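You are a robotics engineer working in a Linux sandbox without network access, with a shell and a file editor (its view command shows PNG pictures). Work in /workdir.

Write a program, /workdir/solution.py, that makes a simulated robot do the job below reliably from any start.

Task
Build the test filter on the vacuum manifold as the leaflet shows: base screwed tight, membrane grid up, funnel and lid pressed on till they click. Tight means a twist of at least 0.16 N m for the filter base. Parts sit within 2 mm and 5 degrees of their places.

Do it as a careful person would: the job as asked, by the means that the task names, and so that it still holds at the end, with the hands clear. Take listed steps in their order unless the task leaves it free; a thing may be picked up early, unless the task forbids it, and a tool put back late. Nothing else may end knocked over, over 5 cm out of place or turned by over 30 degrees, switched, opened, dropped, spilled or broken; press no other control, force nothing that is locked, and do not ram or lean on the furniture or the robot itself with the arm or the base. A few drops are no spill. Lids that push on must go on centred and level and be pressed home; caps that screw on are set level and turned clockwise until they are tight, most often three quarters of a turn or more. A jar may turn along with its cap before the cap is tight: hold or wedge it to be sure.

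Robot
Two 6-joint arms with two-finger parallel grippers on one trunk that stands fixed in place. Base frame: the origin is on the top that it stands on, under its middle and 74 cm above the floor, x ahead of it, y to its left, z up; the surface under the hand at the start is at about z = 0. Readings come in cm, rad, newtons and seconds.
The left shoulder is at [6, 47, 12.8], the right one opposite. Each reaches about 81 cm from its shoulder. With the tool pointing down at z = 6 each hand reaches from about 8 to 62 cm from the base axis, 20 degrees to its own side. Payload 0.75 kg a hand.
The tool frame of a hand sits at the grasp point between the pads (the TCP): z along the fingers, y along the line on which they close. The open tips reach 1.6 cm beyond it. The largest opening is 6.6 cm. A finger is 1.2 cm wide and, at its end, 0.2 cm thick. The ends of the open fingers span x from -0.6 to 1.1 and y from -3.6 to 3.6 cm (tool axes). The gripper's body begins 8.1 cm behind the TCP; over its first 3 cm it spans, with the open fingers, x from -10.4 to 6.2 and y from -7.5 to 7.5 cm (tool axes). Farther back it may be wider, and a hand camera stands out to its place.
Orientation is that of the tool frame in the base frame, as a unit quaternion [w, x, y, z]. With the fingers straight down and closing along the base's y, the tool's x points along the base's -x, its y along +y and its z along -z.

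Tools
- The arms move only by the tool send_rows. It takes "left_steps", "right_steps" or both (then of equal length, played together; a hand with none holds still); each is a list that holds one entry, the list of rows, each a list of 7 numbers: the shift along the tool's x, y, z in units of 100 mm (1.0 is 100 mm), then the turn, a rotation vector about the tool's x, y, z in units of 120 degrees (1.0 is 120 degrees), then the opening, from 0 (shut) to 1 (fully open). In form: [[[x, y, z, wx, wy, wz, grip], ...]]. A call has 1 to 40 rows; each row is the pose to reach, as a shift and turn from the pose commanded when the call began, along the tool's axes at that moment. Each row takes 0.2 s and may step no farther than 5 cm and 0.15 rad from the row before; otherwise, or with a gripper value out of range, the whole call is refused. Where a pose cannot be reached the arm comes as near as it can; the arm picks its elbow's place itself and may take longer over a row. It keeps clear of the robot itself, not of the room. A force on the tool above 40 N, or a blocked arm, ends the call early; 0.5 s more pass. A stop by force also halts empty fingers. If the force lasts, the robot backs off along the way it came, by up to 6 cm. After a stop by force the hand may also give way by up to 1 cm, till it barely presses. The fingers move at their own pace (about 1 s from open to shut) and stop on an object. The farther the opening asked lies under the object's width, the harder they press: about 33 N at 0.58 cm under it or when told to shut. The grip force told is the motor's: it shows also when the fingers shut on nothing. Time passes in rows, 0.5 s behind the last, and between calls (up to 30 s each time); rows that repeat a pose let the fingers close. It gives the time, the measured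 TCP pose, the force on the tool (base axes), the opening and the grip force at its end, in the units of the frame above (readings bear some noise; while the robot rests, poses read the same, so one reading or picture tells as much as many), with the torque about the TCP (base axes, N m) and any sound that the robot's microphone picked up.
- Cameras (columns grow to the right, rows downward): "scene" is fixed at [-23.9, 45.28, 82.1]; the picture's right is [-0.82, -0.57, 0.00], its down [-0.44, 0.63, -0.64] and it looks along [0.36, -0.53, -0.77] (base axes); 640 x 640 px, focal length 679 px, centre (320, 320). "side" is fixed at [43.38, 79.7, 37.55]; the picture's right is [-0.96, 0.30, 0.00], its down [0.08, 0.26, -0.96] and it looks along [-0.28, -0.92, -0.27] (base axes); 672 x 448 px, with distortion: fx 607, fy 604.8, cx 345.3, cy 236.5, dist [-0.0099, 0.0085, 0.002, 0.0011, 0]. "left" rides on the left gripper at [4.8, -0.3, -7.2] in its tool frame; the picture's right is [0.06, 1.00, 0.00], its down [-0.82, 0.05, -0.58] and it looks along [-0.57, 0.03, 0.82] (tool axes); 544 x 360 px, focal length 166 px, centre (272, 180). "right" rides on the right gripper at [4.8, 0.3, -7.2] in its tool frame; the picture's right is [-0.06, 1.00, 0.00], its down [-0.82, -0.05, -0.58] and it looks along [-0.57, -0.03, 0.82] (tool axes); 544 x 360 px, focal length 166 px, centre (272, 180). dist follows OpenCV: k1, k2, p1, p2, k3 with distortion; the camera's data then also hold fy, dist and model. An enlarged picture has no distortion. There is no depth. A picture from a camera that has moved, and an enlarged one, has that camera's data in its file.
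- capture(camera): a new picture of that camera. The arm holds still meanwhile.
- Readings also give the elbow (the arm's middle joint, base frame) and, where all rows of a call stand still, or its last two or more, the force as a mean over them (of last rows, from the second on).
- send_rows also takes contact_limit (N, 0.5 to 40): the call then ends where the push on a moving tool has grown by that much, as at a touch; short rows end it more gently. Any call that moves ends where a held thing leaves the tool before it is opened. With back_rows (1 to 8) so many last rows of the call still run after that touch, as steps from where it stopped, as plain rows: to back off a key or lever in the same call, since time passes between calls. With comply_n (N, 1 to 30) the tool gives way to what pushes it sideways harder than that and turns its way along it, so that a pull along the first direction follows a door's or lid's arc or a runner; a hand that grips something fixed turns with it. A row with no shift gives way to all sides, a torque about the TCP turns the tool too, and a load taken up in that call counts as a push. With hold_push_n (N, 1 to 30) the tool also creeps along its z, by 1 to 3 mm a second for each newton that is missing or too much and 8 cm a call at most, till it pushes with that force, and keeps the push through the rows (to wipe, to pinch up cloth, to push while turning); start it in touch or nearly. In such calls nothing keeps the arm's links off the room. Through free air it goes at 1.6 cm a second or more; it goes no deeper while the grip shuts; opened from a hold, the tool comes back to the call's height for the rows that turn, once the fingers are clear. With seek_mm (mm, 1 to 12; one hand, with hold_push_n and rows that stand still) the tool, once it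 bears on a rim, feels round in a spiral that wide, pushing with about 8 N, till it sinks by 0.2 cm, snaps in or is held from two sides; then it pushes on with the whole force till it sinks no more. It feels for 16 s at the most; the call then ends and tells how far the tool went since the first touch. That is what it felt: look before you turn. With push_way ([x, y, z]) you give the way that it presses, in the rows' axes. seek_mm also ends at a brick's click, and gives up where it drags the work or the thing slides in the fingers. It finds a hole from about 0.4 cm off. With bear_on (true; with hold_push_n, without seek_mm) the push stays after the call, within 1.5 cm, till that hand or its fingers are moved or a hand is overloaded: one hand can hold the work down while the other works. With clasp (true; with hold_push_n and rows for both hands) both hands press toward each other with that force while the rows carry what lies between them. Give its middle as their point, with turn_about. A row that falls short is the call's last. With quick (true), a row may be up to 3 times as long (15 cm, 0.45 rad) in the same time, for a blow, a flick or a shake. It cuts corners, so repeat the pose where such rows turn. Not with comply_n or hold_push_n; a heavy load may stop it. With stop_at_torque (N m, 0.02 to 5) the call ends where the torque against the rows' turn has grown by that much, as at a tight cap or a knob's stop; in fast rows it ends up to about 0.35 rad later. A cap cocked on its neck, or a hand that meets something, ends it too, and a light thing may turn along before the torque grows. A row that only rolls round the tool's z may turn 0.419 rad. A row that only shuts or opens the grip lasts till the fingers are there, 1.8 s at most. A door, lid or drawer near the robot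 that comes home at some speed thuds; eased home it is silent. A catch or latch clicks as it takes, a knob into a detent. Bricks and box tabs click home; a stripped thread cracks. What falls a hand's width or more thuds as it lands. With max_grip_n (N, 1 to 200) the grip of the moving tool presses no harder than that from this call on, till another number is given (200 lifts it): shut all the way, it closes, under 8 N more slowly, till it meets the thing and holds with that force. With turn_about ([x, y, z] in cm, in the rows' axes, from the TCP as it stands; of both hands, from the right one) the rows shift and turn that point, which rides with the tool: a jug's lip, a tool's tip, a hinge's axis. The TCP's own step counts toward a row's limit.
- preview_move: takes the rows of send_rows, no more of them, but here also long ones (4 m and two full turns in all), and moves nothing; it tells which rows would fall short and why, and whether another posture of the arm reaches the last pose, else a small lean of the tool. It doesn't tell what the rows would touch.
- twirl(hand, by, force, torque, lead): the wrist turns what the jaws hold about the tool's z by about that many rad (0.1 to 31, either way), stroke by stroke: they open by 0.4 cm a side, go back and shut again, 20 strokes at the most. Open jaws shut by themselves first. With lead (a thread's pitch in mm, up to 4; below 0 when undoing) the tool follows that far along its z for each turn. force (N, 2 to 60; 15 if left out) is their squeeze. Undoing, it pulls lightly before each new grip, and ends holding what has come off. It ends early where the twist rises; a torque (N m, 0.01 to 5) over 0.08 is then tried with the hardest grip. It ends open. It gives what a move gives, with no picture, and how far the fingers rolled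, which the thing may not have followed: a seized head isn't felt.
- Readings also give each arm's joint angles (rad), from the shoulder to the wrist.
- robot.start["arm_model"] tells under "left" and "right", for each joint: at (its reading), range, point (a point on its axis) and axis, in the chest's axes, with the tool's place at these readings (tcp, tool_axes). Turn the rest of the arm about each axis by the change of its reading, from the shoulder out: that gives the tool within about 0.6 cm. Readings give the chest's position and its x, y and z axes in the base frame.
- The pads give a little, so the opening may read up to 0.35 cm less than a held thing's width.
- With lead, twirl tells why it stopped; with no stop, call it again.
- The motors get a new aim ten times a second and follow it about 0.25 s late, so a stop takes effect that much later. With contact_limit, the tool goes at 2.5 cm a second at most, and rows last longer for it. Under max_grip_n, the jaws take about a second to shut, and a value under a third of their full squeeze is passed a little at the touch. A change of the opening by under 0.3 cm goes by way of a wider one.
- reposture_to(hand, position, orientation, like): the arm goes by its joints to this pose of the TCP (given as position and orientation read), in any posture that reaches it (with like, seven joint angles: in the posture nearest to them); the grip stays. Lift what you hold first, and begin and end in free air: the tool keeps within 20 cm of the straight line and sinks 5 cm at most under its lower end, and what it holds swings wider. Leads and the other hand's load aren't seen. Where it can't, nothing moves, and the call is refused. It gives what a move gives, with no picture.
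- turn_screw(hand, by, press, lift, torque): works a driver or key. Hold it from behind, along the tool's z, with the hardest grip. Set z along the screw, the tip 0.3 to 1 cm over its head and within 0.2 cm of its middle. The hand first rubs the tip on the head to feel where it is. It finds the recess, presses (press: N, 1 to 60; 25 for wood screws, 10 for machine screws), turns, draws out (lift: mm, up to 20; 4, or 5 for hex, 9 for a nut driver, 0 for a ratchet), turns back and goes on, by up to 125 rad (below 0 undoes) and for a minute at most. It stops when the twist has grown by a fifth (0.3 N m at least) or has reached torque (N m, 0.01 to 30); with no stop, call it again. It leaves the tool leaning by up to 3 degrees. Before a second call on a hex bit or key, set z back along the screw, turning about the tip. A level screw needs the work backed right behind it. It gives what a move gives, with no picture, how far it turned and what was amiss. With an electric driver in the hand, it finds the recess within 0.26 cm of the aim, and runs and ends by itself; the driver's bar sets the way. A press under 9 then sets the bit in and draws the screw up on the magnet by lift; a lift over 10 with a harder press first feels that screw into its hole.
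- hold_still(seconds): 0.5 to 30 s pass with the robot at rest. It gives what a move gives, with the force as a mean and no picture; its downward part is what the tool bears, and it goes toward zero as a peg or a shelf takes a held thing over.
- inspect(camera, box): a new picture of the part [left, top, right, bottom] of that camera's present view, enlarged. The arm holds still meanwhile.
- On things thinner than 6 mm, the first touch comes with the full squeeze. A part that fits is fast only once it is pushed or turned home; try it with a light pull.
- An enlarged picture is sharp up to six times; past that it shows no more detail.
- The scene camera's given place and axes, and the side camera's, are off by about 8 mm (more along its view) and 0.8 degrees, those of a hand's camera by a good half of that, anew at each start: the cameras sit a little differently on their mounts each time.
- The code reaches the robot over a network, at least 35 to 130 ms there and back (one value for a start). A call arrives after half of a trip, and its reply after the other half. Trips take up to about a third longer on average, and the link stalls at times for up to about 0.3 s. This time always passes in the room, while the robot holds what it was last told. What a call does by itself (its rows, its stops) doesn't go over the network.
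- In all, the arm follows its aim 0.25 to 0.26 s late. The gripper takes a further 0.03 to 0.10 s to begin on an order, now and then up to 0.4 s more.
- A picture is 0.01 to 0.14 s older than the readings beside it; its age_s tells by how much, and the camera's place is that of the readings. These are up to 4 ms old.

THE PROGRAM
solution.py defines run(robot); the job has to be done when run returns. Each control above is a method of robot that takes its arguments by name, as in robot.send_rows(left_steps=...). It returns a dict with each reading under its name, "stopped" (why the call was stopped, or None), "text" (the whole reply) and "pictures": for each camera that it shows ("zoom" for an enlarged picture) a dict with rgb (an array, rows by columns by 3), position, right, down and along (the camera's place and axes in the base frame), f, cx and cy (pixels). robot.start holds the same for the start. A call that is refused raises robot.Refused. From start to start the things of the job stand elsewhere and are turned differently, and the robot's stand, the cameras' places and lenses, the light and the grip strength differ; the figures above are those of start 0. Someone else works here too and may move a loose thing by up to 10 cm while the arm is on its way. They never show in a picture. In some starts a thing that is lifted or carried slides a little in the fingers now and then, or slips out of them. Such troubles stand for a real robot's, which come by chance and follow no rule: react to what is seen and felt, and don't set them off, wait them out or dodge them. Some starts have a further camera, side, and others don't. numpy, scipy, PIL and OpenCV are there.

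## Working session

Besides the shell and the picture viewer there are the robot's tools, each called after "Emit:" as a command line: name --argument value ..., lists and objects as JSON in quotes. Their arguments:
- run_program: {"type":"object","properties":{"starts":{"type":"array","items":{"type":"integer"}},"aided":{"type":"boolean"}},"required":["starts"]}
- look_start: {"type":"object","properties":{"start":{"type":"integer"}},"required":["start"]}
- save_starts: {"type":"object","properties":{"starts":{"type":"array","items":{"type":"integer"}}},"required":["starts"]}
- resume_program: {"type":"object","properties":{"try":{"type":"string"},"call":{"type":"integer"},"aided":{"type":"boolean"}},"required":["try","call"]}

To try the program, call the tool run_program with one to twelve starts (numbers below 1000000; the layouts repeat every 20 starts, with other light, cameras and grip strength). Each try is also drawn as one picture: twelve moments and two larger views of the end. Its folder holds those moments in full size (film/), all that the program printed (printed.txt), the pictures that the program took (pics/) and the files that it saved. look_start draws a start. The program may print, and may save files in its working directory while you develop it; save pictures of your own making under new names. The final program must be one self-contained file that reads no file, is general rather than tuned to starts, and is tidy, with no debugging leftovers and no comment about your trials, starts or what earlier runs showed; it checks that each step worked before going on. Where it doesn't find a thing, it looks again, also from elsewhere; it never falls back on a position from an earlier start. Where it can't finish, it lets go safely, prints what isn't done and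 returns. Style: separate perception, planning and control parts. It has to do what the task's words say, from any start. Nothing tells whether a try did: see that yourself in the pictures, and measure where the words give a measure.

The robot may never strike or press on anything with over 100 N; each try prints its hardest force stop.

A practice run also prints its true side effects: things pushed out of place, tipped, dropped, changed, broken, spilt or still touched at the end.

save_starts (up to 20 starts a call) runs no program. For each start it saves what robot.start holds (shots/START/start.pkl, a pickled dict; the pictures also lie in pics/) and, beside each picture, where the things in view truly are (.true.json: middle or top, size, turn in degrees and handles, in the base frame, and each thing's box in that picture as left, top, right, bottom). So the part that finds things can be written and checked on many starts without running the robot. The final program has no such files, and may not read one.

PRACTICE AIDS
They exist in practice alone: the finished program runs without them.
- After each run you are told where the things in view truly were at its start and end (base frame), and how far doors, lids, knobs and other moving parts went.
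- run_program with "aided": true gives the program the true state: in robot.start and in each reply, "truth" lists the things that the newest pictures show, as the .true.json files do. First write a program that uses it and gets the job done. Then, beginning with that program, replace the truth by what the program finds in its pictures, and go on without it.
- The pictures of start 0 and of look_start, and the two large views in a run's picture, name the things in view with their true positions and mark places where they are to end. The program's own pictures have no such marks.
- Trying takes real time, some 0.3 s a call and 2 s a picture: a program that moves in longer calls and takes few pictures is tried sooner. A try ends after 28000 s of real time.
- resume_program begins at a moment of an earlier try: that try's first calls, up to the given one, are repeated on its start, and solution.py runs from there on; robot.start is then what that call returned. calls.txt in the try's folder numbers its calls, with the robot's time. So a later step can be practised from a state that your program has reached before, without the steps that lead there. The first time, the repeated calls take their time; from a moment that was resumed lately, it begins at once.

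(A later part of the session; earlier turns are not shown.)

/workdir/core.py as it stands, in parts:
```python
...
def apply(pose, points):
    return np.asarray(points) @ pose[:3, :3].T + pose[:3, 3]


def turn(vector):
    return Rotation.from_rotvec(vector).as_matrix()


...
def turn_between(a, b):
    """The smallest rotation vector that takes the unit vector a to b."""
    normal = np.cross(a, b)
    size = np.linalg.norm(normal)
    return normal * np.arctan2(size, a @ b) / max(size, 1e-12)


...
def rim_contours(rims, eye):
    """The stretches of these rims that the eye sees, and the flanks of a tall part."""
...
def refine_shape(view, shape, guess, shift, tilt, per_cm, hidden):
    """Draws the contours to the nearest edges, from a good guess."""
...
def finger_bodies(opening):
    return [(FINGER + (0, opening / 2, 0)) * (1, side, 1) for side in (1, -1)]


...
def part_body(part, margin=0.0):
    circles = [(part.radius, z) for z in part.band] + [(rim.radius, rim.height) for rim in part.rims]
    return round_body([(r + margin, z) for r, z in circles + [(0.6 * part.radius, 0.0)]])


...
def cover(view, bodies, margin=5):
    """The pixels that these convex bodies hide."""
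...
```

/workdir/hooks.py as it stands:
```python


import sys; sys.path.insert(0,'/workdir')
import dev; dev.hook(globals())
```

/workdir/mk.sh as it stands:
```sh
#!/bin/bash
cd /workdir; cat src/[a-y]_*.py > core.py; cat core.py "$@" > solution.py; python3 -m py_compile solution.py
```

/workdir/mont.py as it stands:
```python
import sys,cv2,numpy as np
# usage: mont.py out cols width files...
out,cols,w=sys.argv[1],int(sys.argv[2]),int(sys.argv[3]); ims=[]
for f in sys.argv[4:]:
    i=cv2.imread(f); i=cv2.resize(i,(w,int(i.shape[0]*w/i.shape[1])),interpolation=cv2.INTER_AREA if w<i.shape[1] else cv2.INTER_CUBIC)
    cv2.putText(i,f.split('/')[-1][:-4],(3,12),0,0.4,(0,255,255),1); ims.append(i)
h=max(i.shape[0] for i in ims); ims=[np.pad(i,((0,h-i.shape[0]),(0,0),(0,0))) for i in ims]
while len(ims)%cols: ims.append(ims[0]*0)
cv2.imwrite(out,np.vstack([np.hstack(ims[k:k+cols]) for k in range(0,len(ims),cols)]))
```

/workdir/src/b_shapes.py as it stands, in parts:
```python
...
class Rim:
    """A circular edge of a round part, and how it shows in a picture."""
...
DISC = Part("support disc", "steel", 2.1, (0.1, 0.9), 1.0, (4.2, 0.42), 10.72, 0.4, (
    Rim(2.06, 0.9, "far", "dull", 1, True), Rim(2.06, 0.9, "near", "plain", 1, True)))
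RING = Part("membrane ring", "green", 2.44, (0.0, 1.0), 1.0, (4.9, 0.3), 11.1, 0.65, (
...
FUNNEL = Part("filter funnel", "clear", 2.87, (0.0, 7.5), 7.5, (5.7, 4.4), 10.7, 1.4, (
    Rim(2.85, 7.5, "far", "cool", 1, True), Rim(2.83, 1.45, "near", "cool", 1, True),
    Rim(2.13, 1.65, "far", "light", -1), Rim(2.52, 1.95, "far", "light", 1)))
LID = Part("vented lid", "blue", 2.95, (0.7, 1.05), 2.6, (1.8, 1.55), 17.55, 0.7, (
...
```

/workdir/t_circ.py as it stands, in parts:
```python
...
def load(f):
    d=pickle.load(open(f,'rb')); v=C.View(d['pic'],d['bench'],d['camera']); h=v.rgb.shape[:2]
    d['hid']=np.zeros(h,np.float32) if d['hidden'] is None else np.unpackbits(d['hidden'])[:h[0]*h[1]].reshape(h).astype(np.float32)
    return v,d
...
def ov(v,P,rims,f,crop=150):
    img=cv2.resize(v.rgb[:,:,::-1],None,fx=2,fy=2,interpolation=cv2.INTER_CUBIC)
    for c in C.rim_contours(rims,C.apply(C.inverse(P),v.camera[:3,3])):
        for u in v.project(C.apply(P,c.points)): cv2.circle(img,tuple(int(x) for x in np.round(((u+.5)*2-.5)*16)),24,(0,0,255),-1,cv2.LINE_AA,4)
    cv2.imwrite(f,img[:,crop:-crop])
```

```bash
cd /workdir; for s in 0 14 6 8 9 12; do echo "--- $s"; awk '/===== support disc/{p=1} /===== filter funnel/{p=0} p' runs/019_start$s/log.txt | grep -aE "misfit|seek|PLACED|=====|put_down" | sed -E "s/CALL +//; s/'hold_push_n'://; s/stopped in row . \((left|right) hand\)//; s/; the commanded pose is now the measured one//; s/ yaw.*//" | cut -c1-230; done | head -120
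```

```text
--- 0
[118] ===== support disc T[31.2, 22.0] z0.0 tilt0
[150] put_down
[242] misfit [0.02 0.02 0.29] [-0.8 -0.4] T[18.0, -5.1] z10.9 tilt0
[245] misfit [0.03 0.05 0.19] [-0.3 -0.5] T[18.0, -5.0] z10.7 tilt0
[246] { 4, 'seek_mm': 3}  ['the right tool went since the first touch: [0.05, -0.02, 0.01]'] [17.98, -4.52, 13.01] [1.2, 2.9, 3.7] [0.26, 0.08, 0.02] 4.02
[248] misfit [0.01 0.02 0.22] [-0.5 -0.4] T[18.0, -5.0] z10.7 tilt1
[257] PLACED [ 0.02 -0.02  0.2 ] [ 0.1 -0.2] snaps 0 T[18.0, -5.0] z10.7 tilt0
[257] ===== membrane ring T[16.1, -36.8] z0.0 tilt0
[310] misfit [ 0.01 -0.02  0.35] [0.1 0.3] T[17.9, -5.1] z11.5 tilt0
[313] misfit [-0.01 -0.06 -0.06] [0.  0.4] T[18.0, -5.1] z11.1 tilt0
[314] { 4, 'seek_mm': 3}  ['the right tool went since the first touch: [0.04, -0.1, 0.04]'] [17.85, -4.66, 13.12] [0.3, 1.3, 6.0] [-0.29, 0.05, 0.0] 4.74
[316] misfit [-0.06 -0.08  0.02] [-1.9  0.1] T[18.0, -5.1] z11.1 tilt2
[326] PLACED [-0.04 -0.09 -0.05] [0.2 0.3] snaps 0 T[18.0, -5.1] z11.1 tilt0
--- 14
[161] ===== support disc T[10.3, 6.3] z0.0 tilt0
[254] misfit [-0.12 -0.02  0.39] [ 0.  -0.6] T[18.0, -4.8] z11.0 tilt1
[257] misfit [-0.24  0.03  0.33] [-0.4 -0.5] T[18.0, -4.9] z10.9 tilt1
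[258] { 4, 'seek_mm': 3}  ['the right tool went since the first touch: [-0.04, -0.06, -0.16]'] [18.58, -4.95, 13.15] [0.1, 0.1, 6.1] [-0.04, -0.14, -0.01] 4.0
[260] misfit [-0.29  0.06  0.17] [-1.  -0.5] T[18.0, -5.0] z10.7 tilt0
[261] ===== support disc T[18.0, -5.0] z10.7 tilt0
[304] misfit [-0.05  0.02  0.33] [ 0.7 -0.4] T[18.0, -4.9] z10.9 tilt0
[307] misfit [-0.1  -0.    0.33] [ 0.8 -0.7] T[18.0, -4.9] z10.9 tilt0
[308] { 4, 'seek_mm': 3}  ['the right tool went since the first touch: [-0.01, -0.15, -0.33]'] [18.61, -4.99, 13.05] [2.6, 7.8, 15.0] [-0.18, 0.29, 0.03] 4.0
[310] misfit [-0.29  0.03  0.11] [ 0.9 -0.1] T[18.0, -5.0] z10.7 tilt0
[319] PLACED [ 0.01 -0.01  0.19] [-0.   0.1] snaps 0 T[18.0, -5.0] z10.7 tilt0
[319] ===== membrane ring T[18.9, -41.1] z0.0 tilt0
[368] misfit [-0.08 -0.07  0.33] [-0.4 -0. ] T[18.0, -5.0] z11.5 tilt0
[371] misfit [-0.16 -0.09 -0.03] [-0.6  0.3] T[18.0, -5.0] z11.1 tilt0
[372] { 4, 'seek_mm': 3}  ['the right tool went since the first touch: [0.15, 0.13, -0.04]'] [18.74, -4.89, 13.14] [-6.5, -15.5, 2.6] [0.22, -0.07, 0.03] 4.82
[374] misfit [-0.15 -0.2  -0.01] [-0.4  0.1] T[18.1, -4.9] z11.1 tilt1
[383] PLACED [ 0.07 -0.18 -0.02] [0.1 0.6] snaps 0 T[18.1, -4.9] z11.1 tilt0
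--- 6
[121] ===== support disc T[7.4, 10.0] z0.0 tilt0
[173] misfit [ 0.09 -0.12  0.39] [-0.7  0.4] T[18.1, -4.9] z11.1 tilt0
[176] misfit [-0.06  0.04  0.4 ] [-0.3  0.2] T[17.9, -5.1] z11.1 tilt1
[177] { 4, 'seek_mm': 3}  ['the right tool went since the first touch: [0.14, -0.25, 0.03]'] [18.44, -5.44, 12.73] [-2.1, 9.4, 7.0] [0.08, 0.04, -0.07] 4.01
[179] misfit [-0.29 -0.06  0.46] [-0.8 -0.5] T[18.1, -5.3] z11.1 tilt1
[180] ===== support disc T[18.1, -5.3] z11.1 tilt1
[209] misfit [-0.03 -0.07  0.39] [-0.3  0.1] T[18.1, -5.0] z11.1 tilt1
[212] misfit [-0.   -0.05  0.4 ] [-0.3  0. ] T[18.1, -5.0] z11.1 tilt1
[213] { 4, 'seek_mm': 3}  ['the right tool went since the first touch: [-0.87, 0.39, 0.03]'] [17.56, -4.76, 12.72] [-2.4, -10.8, 9.8] [0.01, 0.03, 0.01] 4.01
[215] misfit [0.35 0.84 0.52] [-0.4  0. ] T[17.2, -4.6] z11.1 tilt1
[216] ===== support disc T[17.2, -4.6] z11.1 tilt1
[258] misfit [ 0.16 -0.07  0.38] [-0.8 -0.1] T[18.0, -4.9] z11.0 tilt1
[261] misfit [-0.2   0.06  0.43] [-0.6 -0.4] T[18.0, -5.2] z11.1 tilt1
[262] { 4, 'seek_mm': 3}  ['the right tool went since the first touch: [0.62, -0.54, 0.01]'] [18.93, -5.89, 12.72] [5.2, 11.6, 9.7] [-0.23, 0.14, 0.04] 4.01
[264] misfit [-0.74 -0.54  0.47] [0.1 0.2] T[18.6, -5.8] z11.1 tilt1
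[265] put_down
[281] ===== support disc T[25.7, -24.0] z0.0 tilt0
[347] misfit [-0.02  0.04  0.29] [-0.8  0.3] T[18.0, -5.0] z10.9 tilt0
[350] misfit [-0.04  0.08  0.18] [-0.5  0.2] T[18.0, -5.0] z10.7 tilt1
[351] { 4, 'seek_mm': 3}  ['the right tool went since the first touch: [0.1, -0.05, 0.0]'] [18.49, -5.21, 12.84] [-1.0, 18.3, 9.8] [-0.3, 0.06, 0.0] 4.01
[353] misfit [-0.04 -0.01  0.19] [-1.6 -0.3] T[18.1, -5.0] z10.7 tilt1
[363] PLACED [-0.05 -0.02  0.18] [-0.   0.3] snaps 0 T[18.0, -5.0] z10.7 tilt0
[363] ===== membrane ring T[11.3, -23.1] z0.0 tilt0
[416] misfit [ 0.03 -0.04  0.38] [0.  0.2] T[18.0, -5.0] z11.5 tilt0
[419] misfit [-0.04 -0.03 -0.03] [-0.1  0.5] T[18.0, -5.0] z11.1 tilt0
[420] { 4, 'seek_mm': 3}  ['the right tool went since the first touch: [0.03, 0.14, -0.09]'] [18.51, -5.03, 12.86] [-1.2, -12.5, 14.3] [-0.68, 0.12, -0.05] 4.8
[422] misfit [ 0.11 -0.05 -0.01] [-0.5  0.4] T[18.0, -4.9] z11.1 tilt0
[433] PLACED [ 0.1  -0.07 -0.03] [0.  0.5] snaps 0 T[18.0, -4.9] z11.1 tilt0
--- 8
[129] ===== support disc T[7.1, -10.0] z0.0 tilt0
[177] misfit [-0.08  0.08  0.43] [-0.3 -0.1] T[17.9, -5.1] z11.0 tilt0
[180] misfit [-0.07  0.07  0.28] [-0.6 -0.6] T[18.0, -5.0] z10.8 tilt0
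[181] { 4, 'seek_mm': 3}  ['the right tool went since the first touch: [-0.01, -0.2, 0.2]'] [18.41, -5.25, 12.64] [1.6, 7.7, 8.0] [-0.24, 0.17, -0.02] 4.08
[183] misfit [-0.25  0.08  0.42] [-1.1 -1.6] T[17.9, -5.2] z10.9 tilt2
[184] ===== support disc T[17.9, -5.2] z10.9 tilt2
[213] misfit [0.06 0.04 0.3 ] [0.3 0.2] T[18.0, -5.0] z10.8 tilt1
[216] misfit [0.05 0.05 0.31] [0.7 0.1] T[18.0, -5.0] z10.8 tilt1
[217] { 4, 'seek_mm': 3}  ['the right tool went since the first touch: [0.12, -0.06, -0.04]'] [18.5, -5.07, 12.47] [-5.4, 4.6, 14.1] [-0.06, 0.29, 0.04] 4.07
[219] misfit [-0.01 -0.05  0.25] [ 0.2 -1.8] T[18.1, -5.0] z10.7 tilt3
[229] PLACED [-0.04 -0.01  0.21] [-0.3  0.1] snaps 0 T[18.0, -5.0] z10.7 tilt0
[229] ===== membrane ring T[18.5, -21.1] z0.0 tilt0
[274] misfit [0.02 0.04 0.41] [-0.2  0.4] T[17.9, -5.0] z11.6 tilt0
[277] misfit [ 0.01 -0.02  0.11] [-0.4  1.5] T[17.9, -5.0] z11.1 tilt2
[278] { 4, 'seek_mm': 3}  ['the right tool went since the first touch: [0.26, -0.13, -0.18]'] [18.59, -5.17, 12.5] [-4.5, 1.9, 5.3] [0.14, 0.14, 0.0] 4.75
[280] misfit [-0.09 -0.24 -0.07] [-0.6  0.6] T[18.1, -5.1] z11.1 tilt0
[291] PLACED [-0.08 -0.18 -0.06] [-0.2  0.8] snaps 0 T[18.1, -5.1] z11.1 tilt0
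--- 9
[166] ===== support disc T[9.4, -5.5] z0.0 tilt0
[191] put_down
[277] misfit [-0.16  0.01  0.27] [-0.9 -0.3] T[18.0, -5.1] z10.9 tilt1
[280] misfit [-0.07 -0.    0.2 ] [-1.8 -0.4] T[18.0, -5.1] z10.8 tilt1
[281] { 4, 'seek_mm': 3}  ['the right tool went since the first touch: [0.02, -0.19, 0.2]'] [17.91, -4.5, 12.87] [-1.4, 2.0, -2.4] [0.36, 0.05, 0.01] 4.01
[283] misfit [-0.22 -0.    0.43] [-2.6 -0.2] T[18.0, -5.2] z11.0 tilt2
[284] ===== support disc T[18.0, -5.3] z11.0 tilt2
[310] misfit [0.06 0.02 0.29] [-0.2 -0. ] T[18.0, -5.0] z10.9 tilt1
[313] misfit [ 0.06 -0.    0.16] [0.2 0.4] T[18.0, -5.0] z10.7 tilt0
[314] { 4, 'seek_mm': 3}  ['the right tool went since the first touch: [-0.06, 0.04, -0.1]'] [17.82, -4.13, 12.87] [6.1, 8.5, 9.4] [0.31, -0.01, 0.01] 4.01
[316] misfit [0.04 0.05 0.14] [0.6 0.2] T[18.0, -5.0] z10.7 tilt0
[325] PLACED [0.11 0.07 0.16] [0.3 0.2] snaps 0 T[18.0, -5.0] z10.7 tilt0
[325] ===== membrane ring T[10.2, -17.2] z0.0 tilt0
[381] misfit [-0.1  -0.04  0.37] [0.1 0.1] T[18.0, -5.1] z11.5 tilt0
[384] misfit [-0.18 -0.02 -0.02] [-0.7  0.4] T[18.0, -5.1] z11.1 tilt0
[385] { 4, 'seek_mm': 3}  ['the right tool went since the first touch: [0.03, 0.27, -0.04]'] [18.02, -4.11, 12.82] [-3.9, -16.9, 5.2] [0.12, 0.07, 0.08] 4.78
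[387] misfit [-0.   -0.05 -0.02] [-0.5  0.3] T[18.0, -4.9] z11.1 tilt0
[397] PLACED [ 0.17 -0.09 -0.02] [0.4 0.5] snaps 0 T[18.0, -4.9] z11.1 tilt0
--- 12
[123] ===== support disc T[31.0, 9.1] z0.0 tilt0
[190] misfit [-0.15 -0.04  0.45] [ 1.2 -0. ] T[12.1, 4.6] z11.1 tilt1
[193] misfit [0.07 0.02 0.35] [ 0.9 -0.2] T[12.0, 4.9] z11.0 tilt1
[194] { 4, 'seek_mm': 3}  ['the left tool went since the first touch: [0.15, 0.21, -0.02]'] [12.34, 5.66, 12.38] [0.7, 0.1, 3.4] [-0.16, -0.09, -0.04] 4.05
[196] misfit [ 0.31 -0.11  0.35] [ 1.2 -0.2] T[12.1, 5.1] z11.0 tilt1
[197] ===== support disc T[12.1, 5.1] z11.0 tilt1
[242] misfit [0.05 0.06 0.35] [ 0.2 -0.6] T[12.0, 5.0] z10.9 tilt1
[245] misfit [0.06 0.06 0.34] [ 0.6 -0.6] T[12.0, 5.0] z10.9 tilt1
[246] { 4, 'seek_mm': 3}  ['the left tool went since the first touch: [-0.19, -0.13, 0.0]'] [12.0, 5.44, 12.32] [9.6, -11.2, 6.8] [0.17, 0.07, -0.08] 4.03
[248] misfit [-0.1   0.16  0.27] [ 2.  -0.4] T[11.8, 4.8] z10.9 tilt3
[260] PLACED [-0.22  0.2   0.42] [ 2.9 -3. ] snaps 0 T[11.8, 4.8] z10.7 tilt6
[260] ===== support disc T[11.8, 4.8] z10.7 tilt6
[313] misfit [0.01 0.07 0.36] [ 0.6 -0.3] T[12.0, 4.9] z11.0 tilt1
[316] misfit [-0.08  0.05  0.35] [ 1.  -0.3] T[12.0, 4.8] z10.9 tilt1
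[317] { 4, 'seek_mm': 3} STOP : it sank and bears again, or is held from two sides ['the left tool went since the first touch: [0.03, 0.02, -0.18]'] [12.27, 5.4, 12.42] [-0.6, 1.4, 2.4] [-0.24, 0.0, 0.0] 4.04
[319] misfit [-0.03  0.03  0.29] [ 1.9 -0.8] T[12.0, 4.8] z10.7 tilt3
[320] put_down
[337] ===== support disc T[25.7, 2.3] z0.0 tilt0
[389] misfit [-0.03 -0.04  0.32] [ 0.8 -0.3] T[12.0, 4.9] z10.9 tilt1
[392] misfit [-0.05  0.03  0.27] [ 0.6 -0.3] T[12.0, 4.9] z10.8 tilt1
[393] { 4, 'seek_mm': 3} STOP : it sank and bears again, or is held from two sides ['the left tool went since the first touch: [0.01, 0.0, -0.12]'] [12.27, 5.51, 12.4] [0.1, -3.0, 6.1] [-0.23, 0.01, 0.11] 4.05
```

```bash
cd /workdir; cat > t_err.py <<'E'
"""vision misfit minus true misfit (base axes) from logged fits near the stack"""
import pickle,sys,glob,numpy as np,core as C
np.set_printoptions(precision=2,suppress=True,linewidth=170,sign='+')
P={p.name.split()[-1]:p for p in C.PARTS}; ALL={}
for run in sorted(glob.glob(sys.argv[1]),key=lambda r:int(r.split('start')[1])):
    R=[]
    for f in sorted(glob.glob(run+'/f*.pk')):
        d=pickle.load(open(f,'rb')); d.pop('pic'); d['what']=f.split('/')[-1].split('_')[1]; d['f']=f; R.append(d)
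    out={}
    for a,b in zip(R,R[1:]):
        if a['what'] in P and b['what']=='manifold' and 'hold' in a['f']: r,m,k=a,b,'h'
        elif b['what'] in P and a['what']=='manifold' and 'stack' in b['f']: r,m,k=b,a,'s'
        else: continue
        t=r['truth'].get(r['what']); part=P[r['what']]
        if not t or b['call']-a['call']>1: continue
        c=np.array(t['centre'][:2]); x0=np.array([18 if c[0]>15 else 12,5*np.sign(c[1])])
        if np.linalg.norm(c-x0)>.6 or not part.seat-.2<t['foot_top_z'][0]<part.seat+part.entry+1.3: continue
        m=m['pose']; Rm=C.turn(C.turn_between(C.UP,m[:3,2]))
        out.setdefault(r['what'][:4]+k,[]).append(Rm.T@(C.apply(r['pose'],[0,0,part.height/2])-m[:3,3])-np.r_[c-x0,t['centre'][2]])
    print(run.split('start')[1].rjust(3),' '.join(f'{k}{np.mean(v,0)[:2]}' for k,v in out.items()))
    for k,v in out.items(): ALL.setdefault(k,[]).append(np.mean(v,0))
for k,v in ALL.items(): print(k,np.mean(v,0),np.std(v,0))
E
python3 t_err.py 'runs/019*' | sed 's/+0\././g; s/-0\./-./g'; grep -a -A1 "disc_measure_hold" runs/019_start*/log.txt | grep -a "hold \[" | awk -F'start' '{split($2,a,"/"); if(a[1]!=l) printf "\n%s:",a[1]; l=a[1]; n=split($0,b,"hold \\["); split(b[2],c,"]"); m=split(c[1],d," "); printf " %s",d[m]}'
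```

```text
  0 baseh[.09 .01] bases[.11 .04] disch[-.01 .06] discs[.02 .02] ringh[.11 .06] rings[.09 .06] funnh[.03 .1 ] funns[.03 .05] lidh[.12 .04] lids[.14 .05]
  2 baseh[.05 -.06] bases[.05 .01] disch[-.07 -.06] discs[-.05 .  ] ringh[.   -.02] rings[.05 .04] funnh[-.07 -.13] funns[-.04 -.11] lidh[.01 -.13] lids[.04 -.01]
  3 baseh[.08 .05] bases[.1 .1] disch[-.04 .04] discs[-.04 -.02] ringh[.1  .07] rings[.1  .02] funnh[.03 -.01] funns[.06 .05] lidh[.11 .05] lids[.13 .15]
  4 baseh[.04 .13] bases[.07 .09] disch[-.04 .08] discs[.02 .01] ringh[.09 .09] rings[.08 .07] funnh[-.   .08] funns[.01 .02] lidh[.08 .17] lids[.07 .14]
  5 baseh[.04 .04] bases[.05 .02] disch[-.02 -.01] discs[-.06 -.  ] ringh[.06 .02] rings[.03 .11] funnh[.01 .06] funns[-.02 .03] lidh[.04 .06] lids[.03 .06]
  6 baseh[.05 .06] bases[.06 .03] disch[-.01 -.01] discs[.01 -.05] ringh[.05 .02] rings[.08 -.01] funnh[.01 -.  ] funns[.01 .04] lidh[.06 -.02] lids[.09 .02]
  7 baseh[.03 -.08] bases[.05 .01] disch[-.06 -.08] discs[-.02 -.14] ringh[.   -.08] rings[.06 .02] funnh[-.11 -.13] funns[-.07 -.07] lidh[-.06 -.13] lids[-.06 .04]
  8 baseh[.07 -.01] bases[.1  .04] disch[-.01 -.01] discs[.01 -.04] ringh[.09 .02] rings[.07 .02] funnh[.03 -.  ] funns[.03 -.  ] lidh[.1  .02] lids[.12 .  ]
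  9 baseh[.06 -.02] bases[.08 .01] disch[-.   .03] discs[-.08 .11] ringh[.06 -.01] rings[.08 .08] funnh[.03 .02] funns[.01 .06] lidh[.07 .06] lids[.04 .04]
 10 baseh[.07 .02] bases[.07 .04] disch[-.04 .03] discs[.02 .02] ringh[.1  .03] rings[.06 .04] funnh[.01 .03] funns[.01 .06] lidh[.09 .03] lids[.05 .04]
 12 baseh[.04 .04] bases[.06 .04] disch[-.03 .13] discs[.03 -.01] ringh[.01 .15] rings[.03 .16] funnh[-.04 .02] funns[-.01 .05] lidh[-.   -.14] lids[-.   -.08]
 14 baseh[.05 -.04] bases[.06 .01] disch[-.   -.17] discs[.   .01] ringh[.08 -.1 ] rings[.07 -.03] funnh[.   .08] funns[.   .03] lidh[.07 .04] lids[.04 .04]
baseh [.06 .01 .04] [.02 .05 .02]
bases [.07 .04 .03] [.02 .03 .02]
disch [-.03 .   .09] [.02 .08 .03]
discs [-.01 -.01 .21] [.04 .06 .02]
ringh [.06 .02 -.02] [.04 .07 .02]
rings [.07 .05 -.02] [.02 .05 .02]
funnh [-.01 .01 .02] [.04 .07 .03]
funns [.   .02 .07] [.03 .05 .03]
lidh [.06 .   .01] [.05 .09 .04]
lids [.06 .04 -.01] [.06 .06 .04]
 2.02 2.22 2.21 2.15 2.17 2.11 2. 1.98
10: 2.05 2.24 2.23 2.21 2.25 2.13 2.1 1.94
12: 1.77 1.75 1.75 1.75 1.75 1.75 1.74 1.73 1.74 1.74 1.76 1.76 1.76 1.73 1.72 1.77 1.98 2.01 2.01 1.99 1.97 1.84 2.01 1.98 1.99 1.99 1.98 1.95 1.93
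14: 1.77 1.9 2.21 2.17 2.16 2.17 2.11 2.02 2. 2.08 2.09 2.1 2.12 2.12 2.08 2.06 1.95
2: 2. 2.08 2.04 2.03 2.02 2.01 2. 1.96
3: 2.23 2.21 2.19 2.18 2.17 2.17 2.01
4: 2.18 2.15 2.11 2.15 2.09 1.97 1.94
5: 1.88 1.87 1.95 1.97 1.99 1.99 1.89 1.87
6: 1.62 1.63 1.62 1.62 1.63 1.63 1.59 1.6 1.62 1.63 1.62 1.61 1.53 1.25 1.62 1.62 1.63 1.63 1.6 1.55 2.11 2.1 2.1 2.09 2.09 1.99 1.97
7: 1.95 1.9 1.88 1.86 1.87 1.85 1.83 1.82
8: 2.01 2. 2. 1.99 1.85 1.82 1.86 1.89 1.93 1.95 1.95 1.85 1.83 1.85
9: 1.96 1.87 1.68 1.92 1.9 1.9 1.87 1.86 1.82 2.24 2.27 2.27 2.26 2.26 2.19 2.11
```

```bash
cd /workdir; sed -n 1,14p t_circ.py; cat > t_stack.py <<'E'
"""second fit of the stack's top part, tilting about the plate"""
import pickle,sys,glob,numpy as np,core as C,dataclasses,multiprocessing as mp
from t_circ import load,ov
np.set_printoptions(precision=2,suppress=True,linewidth=170,sign='+')
P={p.name.split()[-1]:p for p in C.PARTS}
def one(run):
    R=[]
    for f in sorted(glob.glob(run+'/f*.pk')):
        d=pickle.load(open(f,'rb')); d.pop('pic'); d['what']=f.split('/')[-1].split('_')[1]; d['f']=f; R.append(d)
    out={}
    for a,b in zip(R,R[1:]):
        if a['what'] in P and b['what']=='manifold' and 'hold' in a['f']: r,m,k=a,b,'h'
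        elif b['what'] in P and a['what']=='manifold' and 'stack' in b['f']: r,m,k=b,a,'s'
        else: continue
        t=r['truth'].get(r['what']); part=P[r['what']]
        if not t or b['call']-a['call']>1 or part is C.BASE: continue
        c=np.array(t['centre'][:2]); x0=np.array([18 if c[0]>15 else 12,5*np.sign(c[1])])
        if np.linalg.norm(c-x0)>.6 or not part.seat-.2<t['foot_top_z'][0]<part.seat+part.entry+1.3: continue
        v,d=load(m['f']); below=C.FUNNEL if part is C.LID else C.BASE
        rims=[dataclasses.replace(x,height=x.height+below.seat) for x in below.rims if x.outline]
        hid=C.cover(v,[C.apply(m['tool'],x) for x in C.finger_bodies(m['width'])]+[C.apply(r['pose'],C.part_body(part))])
        F=C.refine_shape(v,lambda eye:C.rim_contours(rims,eye),m['pose'],0.01,0.02,v.focal/14,hid)
        es=[]
        for M in (m['pose'],F.pose):
            Rm=C.turn(C.turn_between(C.UP,M[:3,2])); es+=list((Rm.T@(C.apply(r['pose'],[0,0,part.height/2])-M[:3,3])-np.r_[c-x0,t['centre'][2]])[:2])
        out.setdefault(r['what'][:4]+k,[]).append(es+[F.support,F.count])
        if k=='h' and run.endswith('t12'): ov(v,F.pose,rims,f'tmp/s_{r["what"]}_{len(out[r["what"][:4]+k])}.jpg',100)
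    return out
if __name__=='__main__':
    with mp.Pool() as p: O=p.map(one,sorted(glob.glob(sys.argv[1])))
    for k in O[0]:
        v=np.vstack([o[k] for o in O if k in o]); m=np.array([np.mean(o[k],0) for o in O if k in o]); print(k,len(v),'mean',m.mean(0),'sd',m.std(0)[:4],'all',v.std(0)[:4],'min',v.min(0)[4:])
E
OMP_NUM_THREADS=1 python3 t_stack.py 'runs/019*'; ls tmp/s_*
```

```text
import sys,pickle,cv2,numpy as np,core as C
def load(f):
    d=pickle.load(open(f,'rb')); v=C.View(d['pic'],d['bench'],d['camera']); h=v.rgb.shape[:2]
    d['hid']=np.zeros(h,np.float32) if d['hidden'] is None else np.unpackbits(d['hidden'])[:h[0]*h[1]].reshape(h).astype(np.float32)
    return v,d
def show(v,pose,circles,out,k=3,stretch=True):
    g=v.rgb[:,:,::-1].astype(np.float32)
    if stretch:
        lo,hi=np.percentile(g[g.mean(2)>50],[1,99]); g=np.clip((g-lo)/(hi-lo)*235+10,0,255)
    img=cv2.resize(g.astype(np.uint8),None,fx=k,fy=k,interpolation=cv2.INTER_CUBIC)
    cols=[(0,0,255),(0,255,0),(255,0,0),(0,255,255),(255,0,255),(255,255,0),(0,128,255),(255,255,255)]
    for i,(r,z) in enumerate(circles):
        a=np.linspace(0,2*np.pi,40,endpoint=False)+i*.02
        for u in v.project(C.apply(pose,np.c_[r*np.cos(a),r*np.sin(a),z+0*a])):
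disch 121 mean [ -0.03  +0.    -0.09  -0.01  +0.84 +36.75] sd [+0.02 +0.08 +0.02 +0.02] all [+0.04 +0.11 +0.04 +0.05] min [+0.12 +5.  ]
discs 14 mean [ -0.01  -0.01  -0.09  -0.04  +0.89 +58.5 ] sd [+0.04 +0.06 +0.04 +0.03] all [+0.04 +0.05 +0.04 +0.04] min [ +0.83 +53.  ]
ringh 66 mean [ +0.06  +0.02  -0.    -0.    +0.83 +35.13] sd [+0.04 +0.07 +0.02 +0.01] all [+0.05 +0.09 +0.03 +0.03] min [ +0.63 +24.  ]
rings 12 mean [ +0.07  +0.05  -0.01  +0.01  +0.86 +41.25] sd [+0.02 +0.05 +0.02 +0.03] all [+0.02 +0.05 +0.02 +0.03] min [ +0.77 +37.  ]
funnh 53 mean [ -0.01  +0.01  -0.09  +0.01  +0.63 +12.11] sd [+0.04 +0.07 +0.02 +0.04] all [+0.05 +0.09 +0.05 +0.06] min [+0. +0.]
funns 12 mean [+0.   +0.02 +0.   +0.02 +0.   +0.  ] sd [+0.03 +0.05 +0.03 +0.05] all [+0.03 +0.05 +0.03 +0.05] min [+0. +0.]
lidh 63 mean [ +0.06  +0.    +0.08  -0.01  +0.93 +45.28] sd [+0.05 +0.09 +0.01 +0.02] all [+0.06 +0.11 +0.03 +0.04] min [ +0.58 +33.  ]
lids 16 mean [ +0.06  +0.04  +0.06  -0.01  +0.94 +39.28] sd [+0.06 +0.06 +0.01 +0.01] all [+0.05 +0.07 +0.01 +0.02] min [ +0.85 +24.  ]
tmp/s_disc_1.jpg
tmp/s_disc_10.jpg
tmp/s_disc_11.jpg
tmp/s_disc_12.jpg
tmp/s_disc_13.jpg
tmp/s_disc_14.jpg
tmp/s_disc_15.jpg
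tmp/s_disc_16.jpg
tmp/s_disc_17.jpg
tmp/s_disc_18.jpg
tmp/s_disc_19.jpg
tmp/s_disc_2.jpg
tmp/s_disc_20.jpg
tmp/s_disc_21.jpg
tmp/s_disc_22.jpg
tmp/s_disc_23.jpg
tmp/s_disc_24.jpg
tmp/s_disc_25.jpg
tmp/s_disc_3.jpg
tmp/s_disc_4.jpg
tmp/s_disc_5.jpg
tmp/s_disc_6.jpg
tmp/s_disc_7.jpg
tmp/s_disc_8.jpg
tmp/s_disc_9.jpg
tmp/s_funnel_1.jpg
tmp/s_funnel_2.jpg
tmp/s_funnel_3.jpg
tmp/s_funnel_4.jpg
tmp/s_funnel_5.jpg
tmp/s_funnel_6.jpg
tmp/s_lid_1.jpg
tmp/s_lid_2.jpg
tmp/s_lid_3.jpg
tmp/s_lid_4.jpg
tmp/s_lid_5.jpg
tmp/s_ring_1.jpg
tmp/s_ring_10.jpg
tmp/s_ring_11.jpg
tmp/s_ring_2.jpg
tmp/s_ring_3.jpg
tmp/s_ring_4.jpg
tmp/s_ring_5.jpg
tmp/s_ring_6.jpg
tmp/s_ring_7.jpg
tmp/s_ring_8.jpg
tmp/s_ring_9.jpg
```

```bash
cd /workdir; for s in 6 12; do awk '/===== support disc/{p=1} /set_on/{if(p) exit} p' runs/019_start$s/log.txt | tail -32 | cut -c1-150; echo; done; python3 mont.py tmp/m.jpg 3 600 $(ls runs/019_start6/*disc_aim.jpg | head -4 | tail -2) $(ls runs/019_start6/*disc_measure_hold.jpg | head -1) $(ls runs/019_start0/*disc_measure_hold.jpg | sed -n '2p;5p;8p')
```

```text
[121] ===== support disc T[7.4, 10.0] z0.0 tilt0 yaw-177.0
[122] seen {'lid': [37.2, 8.8], 'ring': [12.4, -24.0], 'funnel': [17.2, 14.8], 'disc': [8.8, 9.2]}
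[123]       . r 3 [18.39, -5.06, 13.72] [0.7, 1.5, -5.0] [0.2, -0.09, 0.03] 6.6
[125]       . r 15 [8.91, 9.51, 10.91] [0.1, 4.1, 3.7] [-0.22, 0.04, -0.02] 6.6
[125] over right [8.8 9.2 0. ] yaw 72 lean 0 2 calls
[126] seen {'funnel': [16.6, 15.7], 'disc': [8.1, 9.9]}
[127]    f025_disc_pick_up sup 0.99 n 72 pos [7.96 9.92 0.09] d [-0.09 -0.03  0.09] tilt [-1.5 -1.2] T[7.4, 10.0] z0.0 tilt0 yaw-177.0
[127] grasp
[128]       . r 9 [7.88, 9.96, 4.43] [-0.2, -19.2, -0.4] [-0.05, 0.03, 0.04] 6.6
[129]    f026_disc_aim sup 1.00 n 73 pos [7.76 9.96 0.12] d [-0.2   0.04  0.03] tilt [-1.8 -2. ] T[7.4, 10.0] z0.0 tilt0 yaw-177.0
[130]       . r 1 [7.85, 10.08, 4.01] [-0.3, -14.0, 0.2] [-0.24, 0.06, 0.01] 6.6
[131]       . r 1 [7.63, 10.15, 3.49] [0.0, -18.3, -0.1] [-0.13, 0.1, -0.02] 6.6
[131]    settle 2 err mm [0.2 0.5 0.7] deg 0.4
[132]    f027_disc_aim sup 0.92 n 67 pos [7.72 9.97 0.12] d [-0.04  0.01  0.  ] tilt [-1.7 -2.2] T[7.4, 10.0] z0.0 tilt0 yaw-177.0
[133]       . r 1 [7.63, 10.22, 2.93] [-0.4, 8.4, 2.1] [-0.23, 0.08, 0.01] 6.6
[134]       . r 1 [7.71, 10.21, 2.58] [1.2, 5.8, 3.6] [-0.28, 0.03, -0.01] 6.6
[135]       . r 1 [7.57, 10.06, 2.07] [0.1, 7.1, 2.4] [-0.3, 0.05, 0.0] 6.6
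[135]    settle 3 err mm [-0.2 -0.1 -0.7] deg 0.1
[136]    f028_disc_aim sup 0.96 n 70 pos [7.68 9.99 0.1 ] d [-0.04  0.02 -0.02] tilt [-1.2 -2.4] T[7.4, 10.0] z0.0 tilt0 yaw-177.0
[137]       . r 3 [7.03, 10.02, 1.68] [-1.1, -4.3, 0.1] [0.22, 0.02, 0.02] 4.01
[138]       . r 1 [7.21, 9.66, 1.73] [-0.8, -12.0, -3.0] [0.26, 0.03, 0.01] 4.01
[139]       . r 1 [7.23, 9.97, 2.79] [-1.4, -13.3, -3.4] [0.24, -0.04, -0.03] 4.01
[140]       . r 1 [7.23, 9.98, 3.2] [-0.8, 4.9, -1.2] [-0.16, -0.03, 0.0] 4.01
[140]    settle 3 err mm [ 2.  -0.4 -4.8] deg 0.7
[141]    f029_disc_measure_hold sup 1.00 n 53 pos [ 7.25 10.18  1.5 ] d [-0.63  0.25 -0.12] tilt [-1.3 -2.7] T[6.9, 10.2] z1.4 tilt1 yaw-179.0
[141]    hold [-0.22  0.    1.62] [1. 0.] 4.01

[125]       . l 3 [12.29, 5.63, 13.52] [1.4, -3.4, -3.0] [0.08, 0.08, 0.01] 6.6
[127]       . l 13 [30.6, 9.93, 10.4] [1.6, -2.1, 4.0] [0.26, 0.08, -0.02] 6.6
[127] over left [30.4 10.4  0. ] yaw -56 lean 0 2 calls
[128] seen {'disc': [30.7, 9.4]}
[129]    f025_disc_pick_up sup 0.95 n 69 pos [30.72  9.53 -0.12] d [ 0.07  0.13 -0.12] tilt [0.8 1.8] T[31.0, 9.1] z0.0 tilt0 yaw149.0
[129] grasp
[130]       . l 9 [30.72, 9.6, 4.14] [-5.2, 7.2, 1.1] [0.24, 0.14, -0.05] 6.6
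[131]    f026_disc_aim sup 0.93 n 68 pos [31.06  9.64 -0.17] d [ 0.34  0.11 -0.05] tilt [0.8 2.3] T[31.0, 9.1] z0.0 tilt0 yaw149.0
[132]       . l 1 [30.92, 9.66, 3.98] [-6.5, 9.2, 0.4] [0.15, 0.1, 0.02] 6.6
[133]       . l 1 [31.18, 9.47, 3.99] [-7.0, 10.0, -0.2] [-0.09, -0.05, 0.04] 6.6
[134]       . l 1 [31.33, 9.38, 3.68] [-2.7, 3.9, 2.1] [0.26, 0.11, 0.01] 6.6
[135]       . l 1 [31.48, 9.32, 3.44] [1.7, -2.9, 4.3] [0.24, 0.1, -0.03] 6.6
[136]       . l 1 [31.35, 9.51, 3.21] [1.8, -2.9, 2.5] [-0.17, -0.12, -0.01] 6.6
[137]       . l 1 [31.27, 9.63, 3.1] [2.0, -4.0, 2.6] [-0.07, -0.04, 0.01] 6.6
[137]    settle 6 err mm [ 0.4  0.4 -0.3] deg 0.1
[138]    f027_disc_aim sup 0.88 n 64 pos [31.11  9.65 -0.13] d [0.05 0.01 0.04] tilt [0.7 2.6] T[31.0, 9.1] z0.0 tilt0 yaw149.0
[139]       . l 1 [31.15, 9.59, 2.98] [1.3, -2.7, 4.2] [0.26, 0.13, -0.02] 6.6
[140]       . l 1 [31.26, 9.55, 2.47] [1.7, -1.8, 3.0] [0.28, 0.11, -0.01] 6.6
[141]       . l 1 [31.31, 9.55, 2.03] [0.8, -2.5, 4.2] [0.29, 0.1, -0.02] 6.6
[142]       . l 1 [31.33, 9.63, 1.89] [2.1, -3.5, 3.7] [0.28, 0.14, -0.01] 6.6
[142]    settle 4 err mm [0.7 0.2 0.1] deg 0.3
[143]    f028_disc_aim sup 0.90 n 66 pos [31.2   9.67 -0.09] d [0.09 0.02 0.04] tilt [0.5 2.9] T[31.0, 9.1] z0.0 tilt0 yaw149.0
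[144]       . l 3 [31.25, 9.72, 1.6] [-1.8, 2.8, 2.8] [-0.18, -0.13, 0.03] 4.05
[145]       . l 1 [31.13, 9.87, 1.64] [-1.1, 1.0, -0.4] [-0.35, -0.21, 0.0] 4.05
[146]       . l 1 [30.93, 10.12, 1.83] [-2.3, 4.4, -4.6] [-0.27, -0.15, 0.04] 4.05
[147]       . l 1 [31.22, 9.82, 2.14] [-3.4, 5.3, -1.9] [0.15, 0.03, -0.07] 4.05
[148]       . l 1 [31.27, 9.78, 2.18] [1.6, -3.3, -4.4] [-0.03, -0.03, 0.02] 4.05
[149]       . l 1 [31.26, 9.77, 2.95] [0.1, -2.4, -4.6] [0.06, 0.02, -0.04] 4.05
[150]       . l 1 [31.26, 9.79, 3.25] [-0.7, 2.1, -6.8] [-0.23, -0.21, -0.01] 4.05
[150]    settle 6 err mm [ 0.1  0.7 -3.5] deg 0.6
[151]    f029_disc_measure_hold sup 1.00 n 53 pos [31.27  9.76  1.49] d [ 0.07  0.01 -0.07] tilt [0.3 2.9] T[31.1, 9.3] z1.6 tilt1 yaw149.0
[151]    hold [-0.14  0.02  1.77] [1.1 0.3] 4.05
```

View /workdir/tmp/m.jpg

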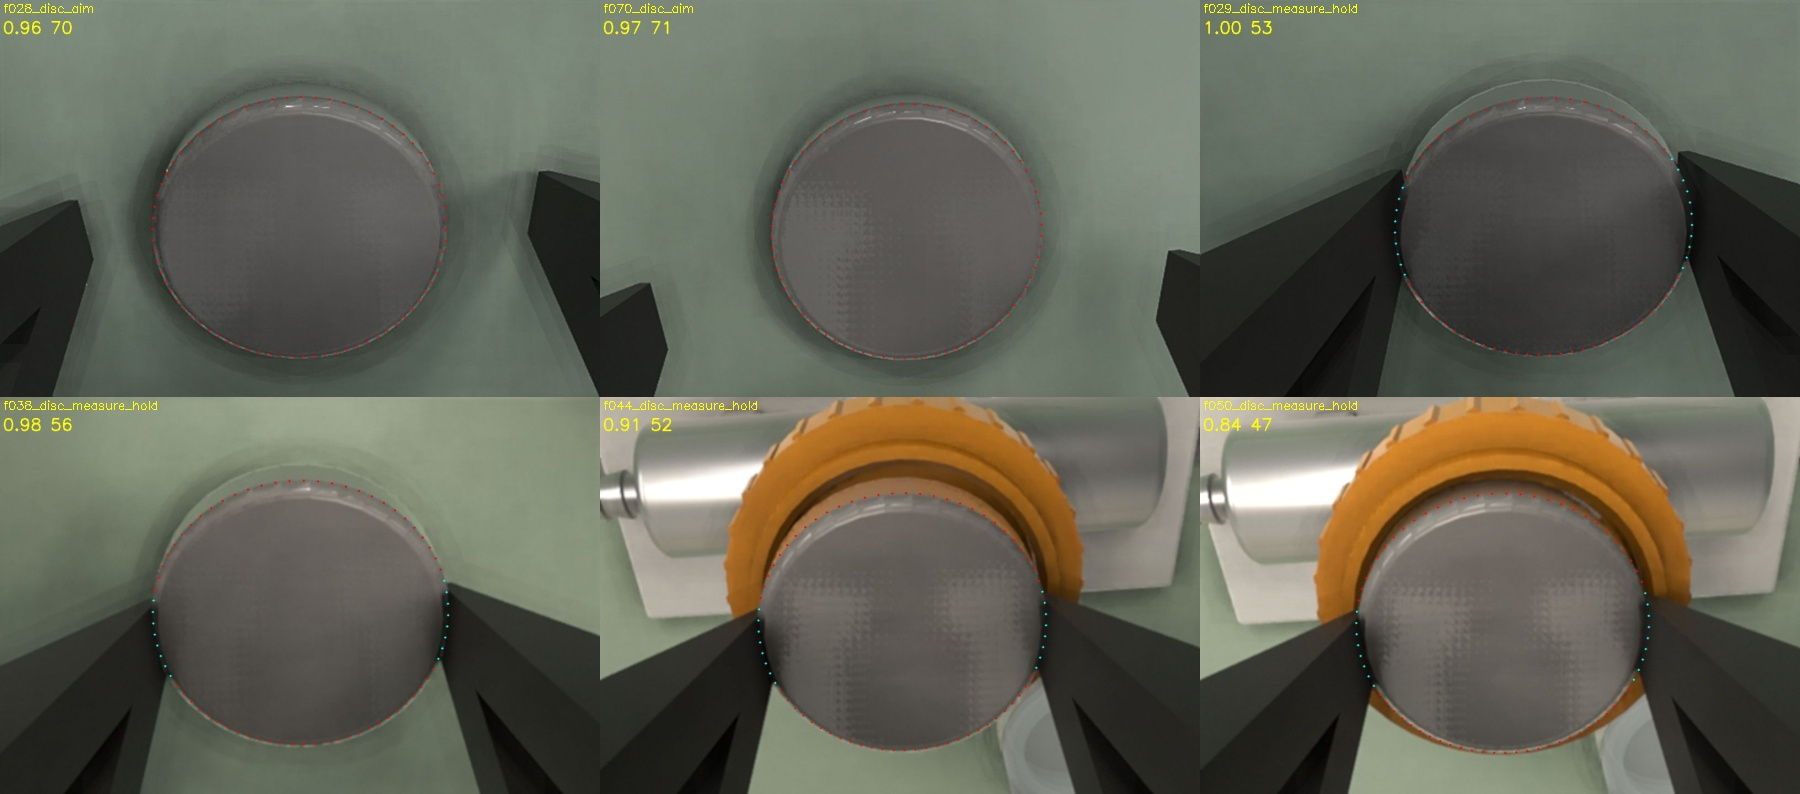

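```bash
cd /workdir; python3 - <<'E'
import re,glob,numpy as np
np.set_printoptions(precision=2,suppress=True,linewidth=170)
pat=re.compile(r'^\[(\d+)\] +\. ([lr]) (\d+) (\[.*?\]) (\[.*?\]) (\[.*?\]) (\S+)')
rows=[]
for f in glob.glob('runs/01[89]*/log.txt'):
    prev=None; what=''
    for l in open(f,errors='ignore'):
        if '=====' in l: what=l.split()[3]
        if 'CALL' in l: prev=None
        m=pat.match(l)
        if not m: continue
        cur=(int(m[1]),m[2],int(m[3]),np.array(eval(m[4])),np.array(eval(m[5])),float(m[7]))
        if prev and cur[2]==3 and prev[1]==cur[1] and cur[0]-prev[0]==2 and prev[5]-cur[5]>0.5 and cur[3][2]<8: rows.append((what,*(cur[3]-prev[3]),prev[4][2],np.hypot(*prev[4][:2]),cur[4][2],prev[5]-cur[5]))
        prev=cur
for w in ('base','disc','ring','funnel','lid'):
    A=np.array([r[1:] for r in rows if r[0]==w]); print(w,len(A),'dz',np.percentile(A[:,2],[0,10,50,90,100]),'lat',np.percentile(np.hypot(A[:,0],A[:,1]),[50,90,100]),'fz',np.percentile(A[:,3],[10,50,90]))
A=np.array([r[1:] for r in rows])
for lo,hi in((-9,-2),(-2,1),(1,2.5),(2.5,3.2),(3.2,4),(4,9)):
    k=(A[:,3]>=lo)&(A[:,3]<hi); print(lo,hi,k.sum(),A[k,2].mean().round(2),A[k,2].std().round(2),A[k,5].mean().round(1))
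E
```

```text
base 31 dz [-0.14 -0.1  -0.04  0.04  0.14] lat [0.05 0.09 0.15] fz [-1.6  3.1  4.6]
disc 34 dz [-0.39 -0.12 -0.04  0.04  0.07] lat [0.06 0.15 0.54] fz [-0.49  3.75  5.34]
ring 16 dz [-0.14 -0.1  -0.02  0.02  0.05] lat [0.07 0.13 0.15] fz [-1.1   4.05  5.35]
funnel 24 dz [-0.27 -0.12 -0.03  0.04  0.08] lat [0.03 0.1  0.2 ] fz [-2.84  3.5   5.16]
lid 22 dz [-0.36 -0.19 -0.03  0.05  0.14] lat [0.06 0.13 0.17] fz [-2.18  2.65  4.19]
-9 -2 13 0.05 0.03 0.3
-2 1 31 0.01 0.06 1.1
1 2.5 9 -0.05 0.13 2.8
2.5 3.2 6 -0.09 0.09 4.6
3.2 4 19 -0.08 0.07 6.2
4 9 48 -0.08 0.06 7.2
```

```bash
cd /workdir; python3 - <<'E'
import json
for t in json.load(open('shots/0/pics/000_scene.true.json')): print(t['name'],t['size']) if isinstance(t,dict) else print(t)
def sub(f,a,b,n=1):
    s=open(f).read(); assert s.count(a)>=1,(f,a); open(f,'w').write(s.replace(a,b))
f='src/b_shapes.py'
sub(f,'Rim(2.06, 0.9, "far", "dull", 1, True), Rim(2.06, 0.9, "near", "plain", 1, True)','Rim(2.09, 0.9, "far", "dull", 1, True), Rim(2.09, 0.9, "near", "plain", 1, True)')
sub(f,'''Rim(2.85, 7.5, "far", "cool", 1, True), Rim(2.83, 1.45, "near", "cool", 1, True),
    Rim(2.13, 1.65, "far", "light", -1), Rim(2.52, 1.95, "far", "light", 1)''','''Rim(2.89, 7.45, "far", "cool", 1, True), Rim(2.875, 1.3, "near", "cool", 1, True),
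    Rim(2.16, 1.5, "far", "light", -1), Rim(2.555, 1.8, "far", "light", 1)''')
f='t_stack.py'
sub(f,"        v,d=load(m['f']);","        v,d=load(r['f']); r['pose']=C.refine_shape(v,lambda eye:C.rim_contours(part.rims,eye),r['pose'],0.5,0.05,v.focal/10,d['hid']).pose\n        v,d=load(m['f']);")
sub(f,"for M in (m['pose'],F.pose):","for M in (F.pose if F.count>20 and F.support>.5 else m['pose'],):")
sub(f,"t['centre'][2]])[:2])","t['centre'][2]]))+list(np.degrees(Rm.T@r['pose'][:3,2])[:2])")
sub(f,"[:4]","[:5]"); sub(f,"[4:]","[5:]"); sub(f,"if k=='h' and run.endswith('t12')","if 0")
E
./mk.sh hooks.py; rm tmp/s_*; OMP_NUM_THREADS=1 python3 t_stack.py 'runs/019*' | sed 's/+0\././g; s/-0\./-./g; s/  */ /g'
```

```text
time_s
things
disch 121 mean [ -.09 -.01 .04 -.35 -.2 .84 +36.75] sd [.05 .03 .05 .38 .61] all [.11 .06 .13 .89 .94] min [.12 +5. ]
discs 14 mean [ -.04 -.03 .07 -.23 .2 .89 +58.5 ] sd [.03 .03 .02 .87 .66] all [.03 .03 .02 +1.59 +1.14] min [ .83 +53. ]
ringh 66 mean [ -. -. -.02 -.6 -.21 .83 +35.13] sd [.02 .01 .02 .26 .27] all [.03 .03 .03 .44 .41] min [ .63 +24. ]
rings 12 mean [ -. .01 -.02 -.91 -.17 .86 +41.25] sd [.02 .03 .02 .23 .2 ] all [.02 .03 .02 .23 .2 ] min [ .77 +37. ]
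funneh 53 mean [ .04 .02 -.01 -.1 -.07 .81 +17.07] sd [.05 .06 .03 .3 .3 ] all [.06 .08 .04 .58 .43] min [.48 +3. ]
funnes 12 mean [.07 .02 -.02 .27 .1 .58 +3.5 ] sd [.03 .05 .02 .15 .18] all [.03 .05 .02 .15 .18] min [.12 +1. ]
lidh 63 mean [ -.03 -.01 .03 .1 -.11 .93 +44.15] sd [.01 .02 .04 .28 .68] all [.03 .05 .05 .49 .96] min [ .66 +31. ]
lids 16 mean [ -.04 -.01 -. -.09 -.21 .94 +38.28] sd [.01 .02 .05 .41 .13] all [.01 .02 .04 .41 .14] min [ .83 +23. ]
```

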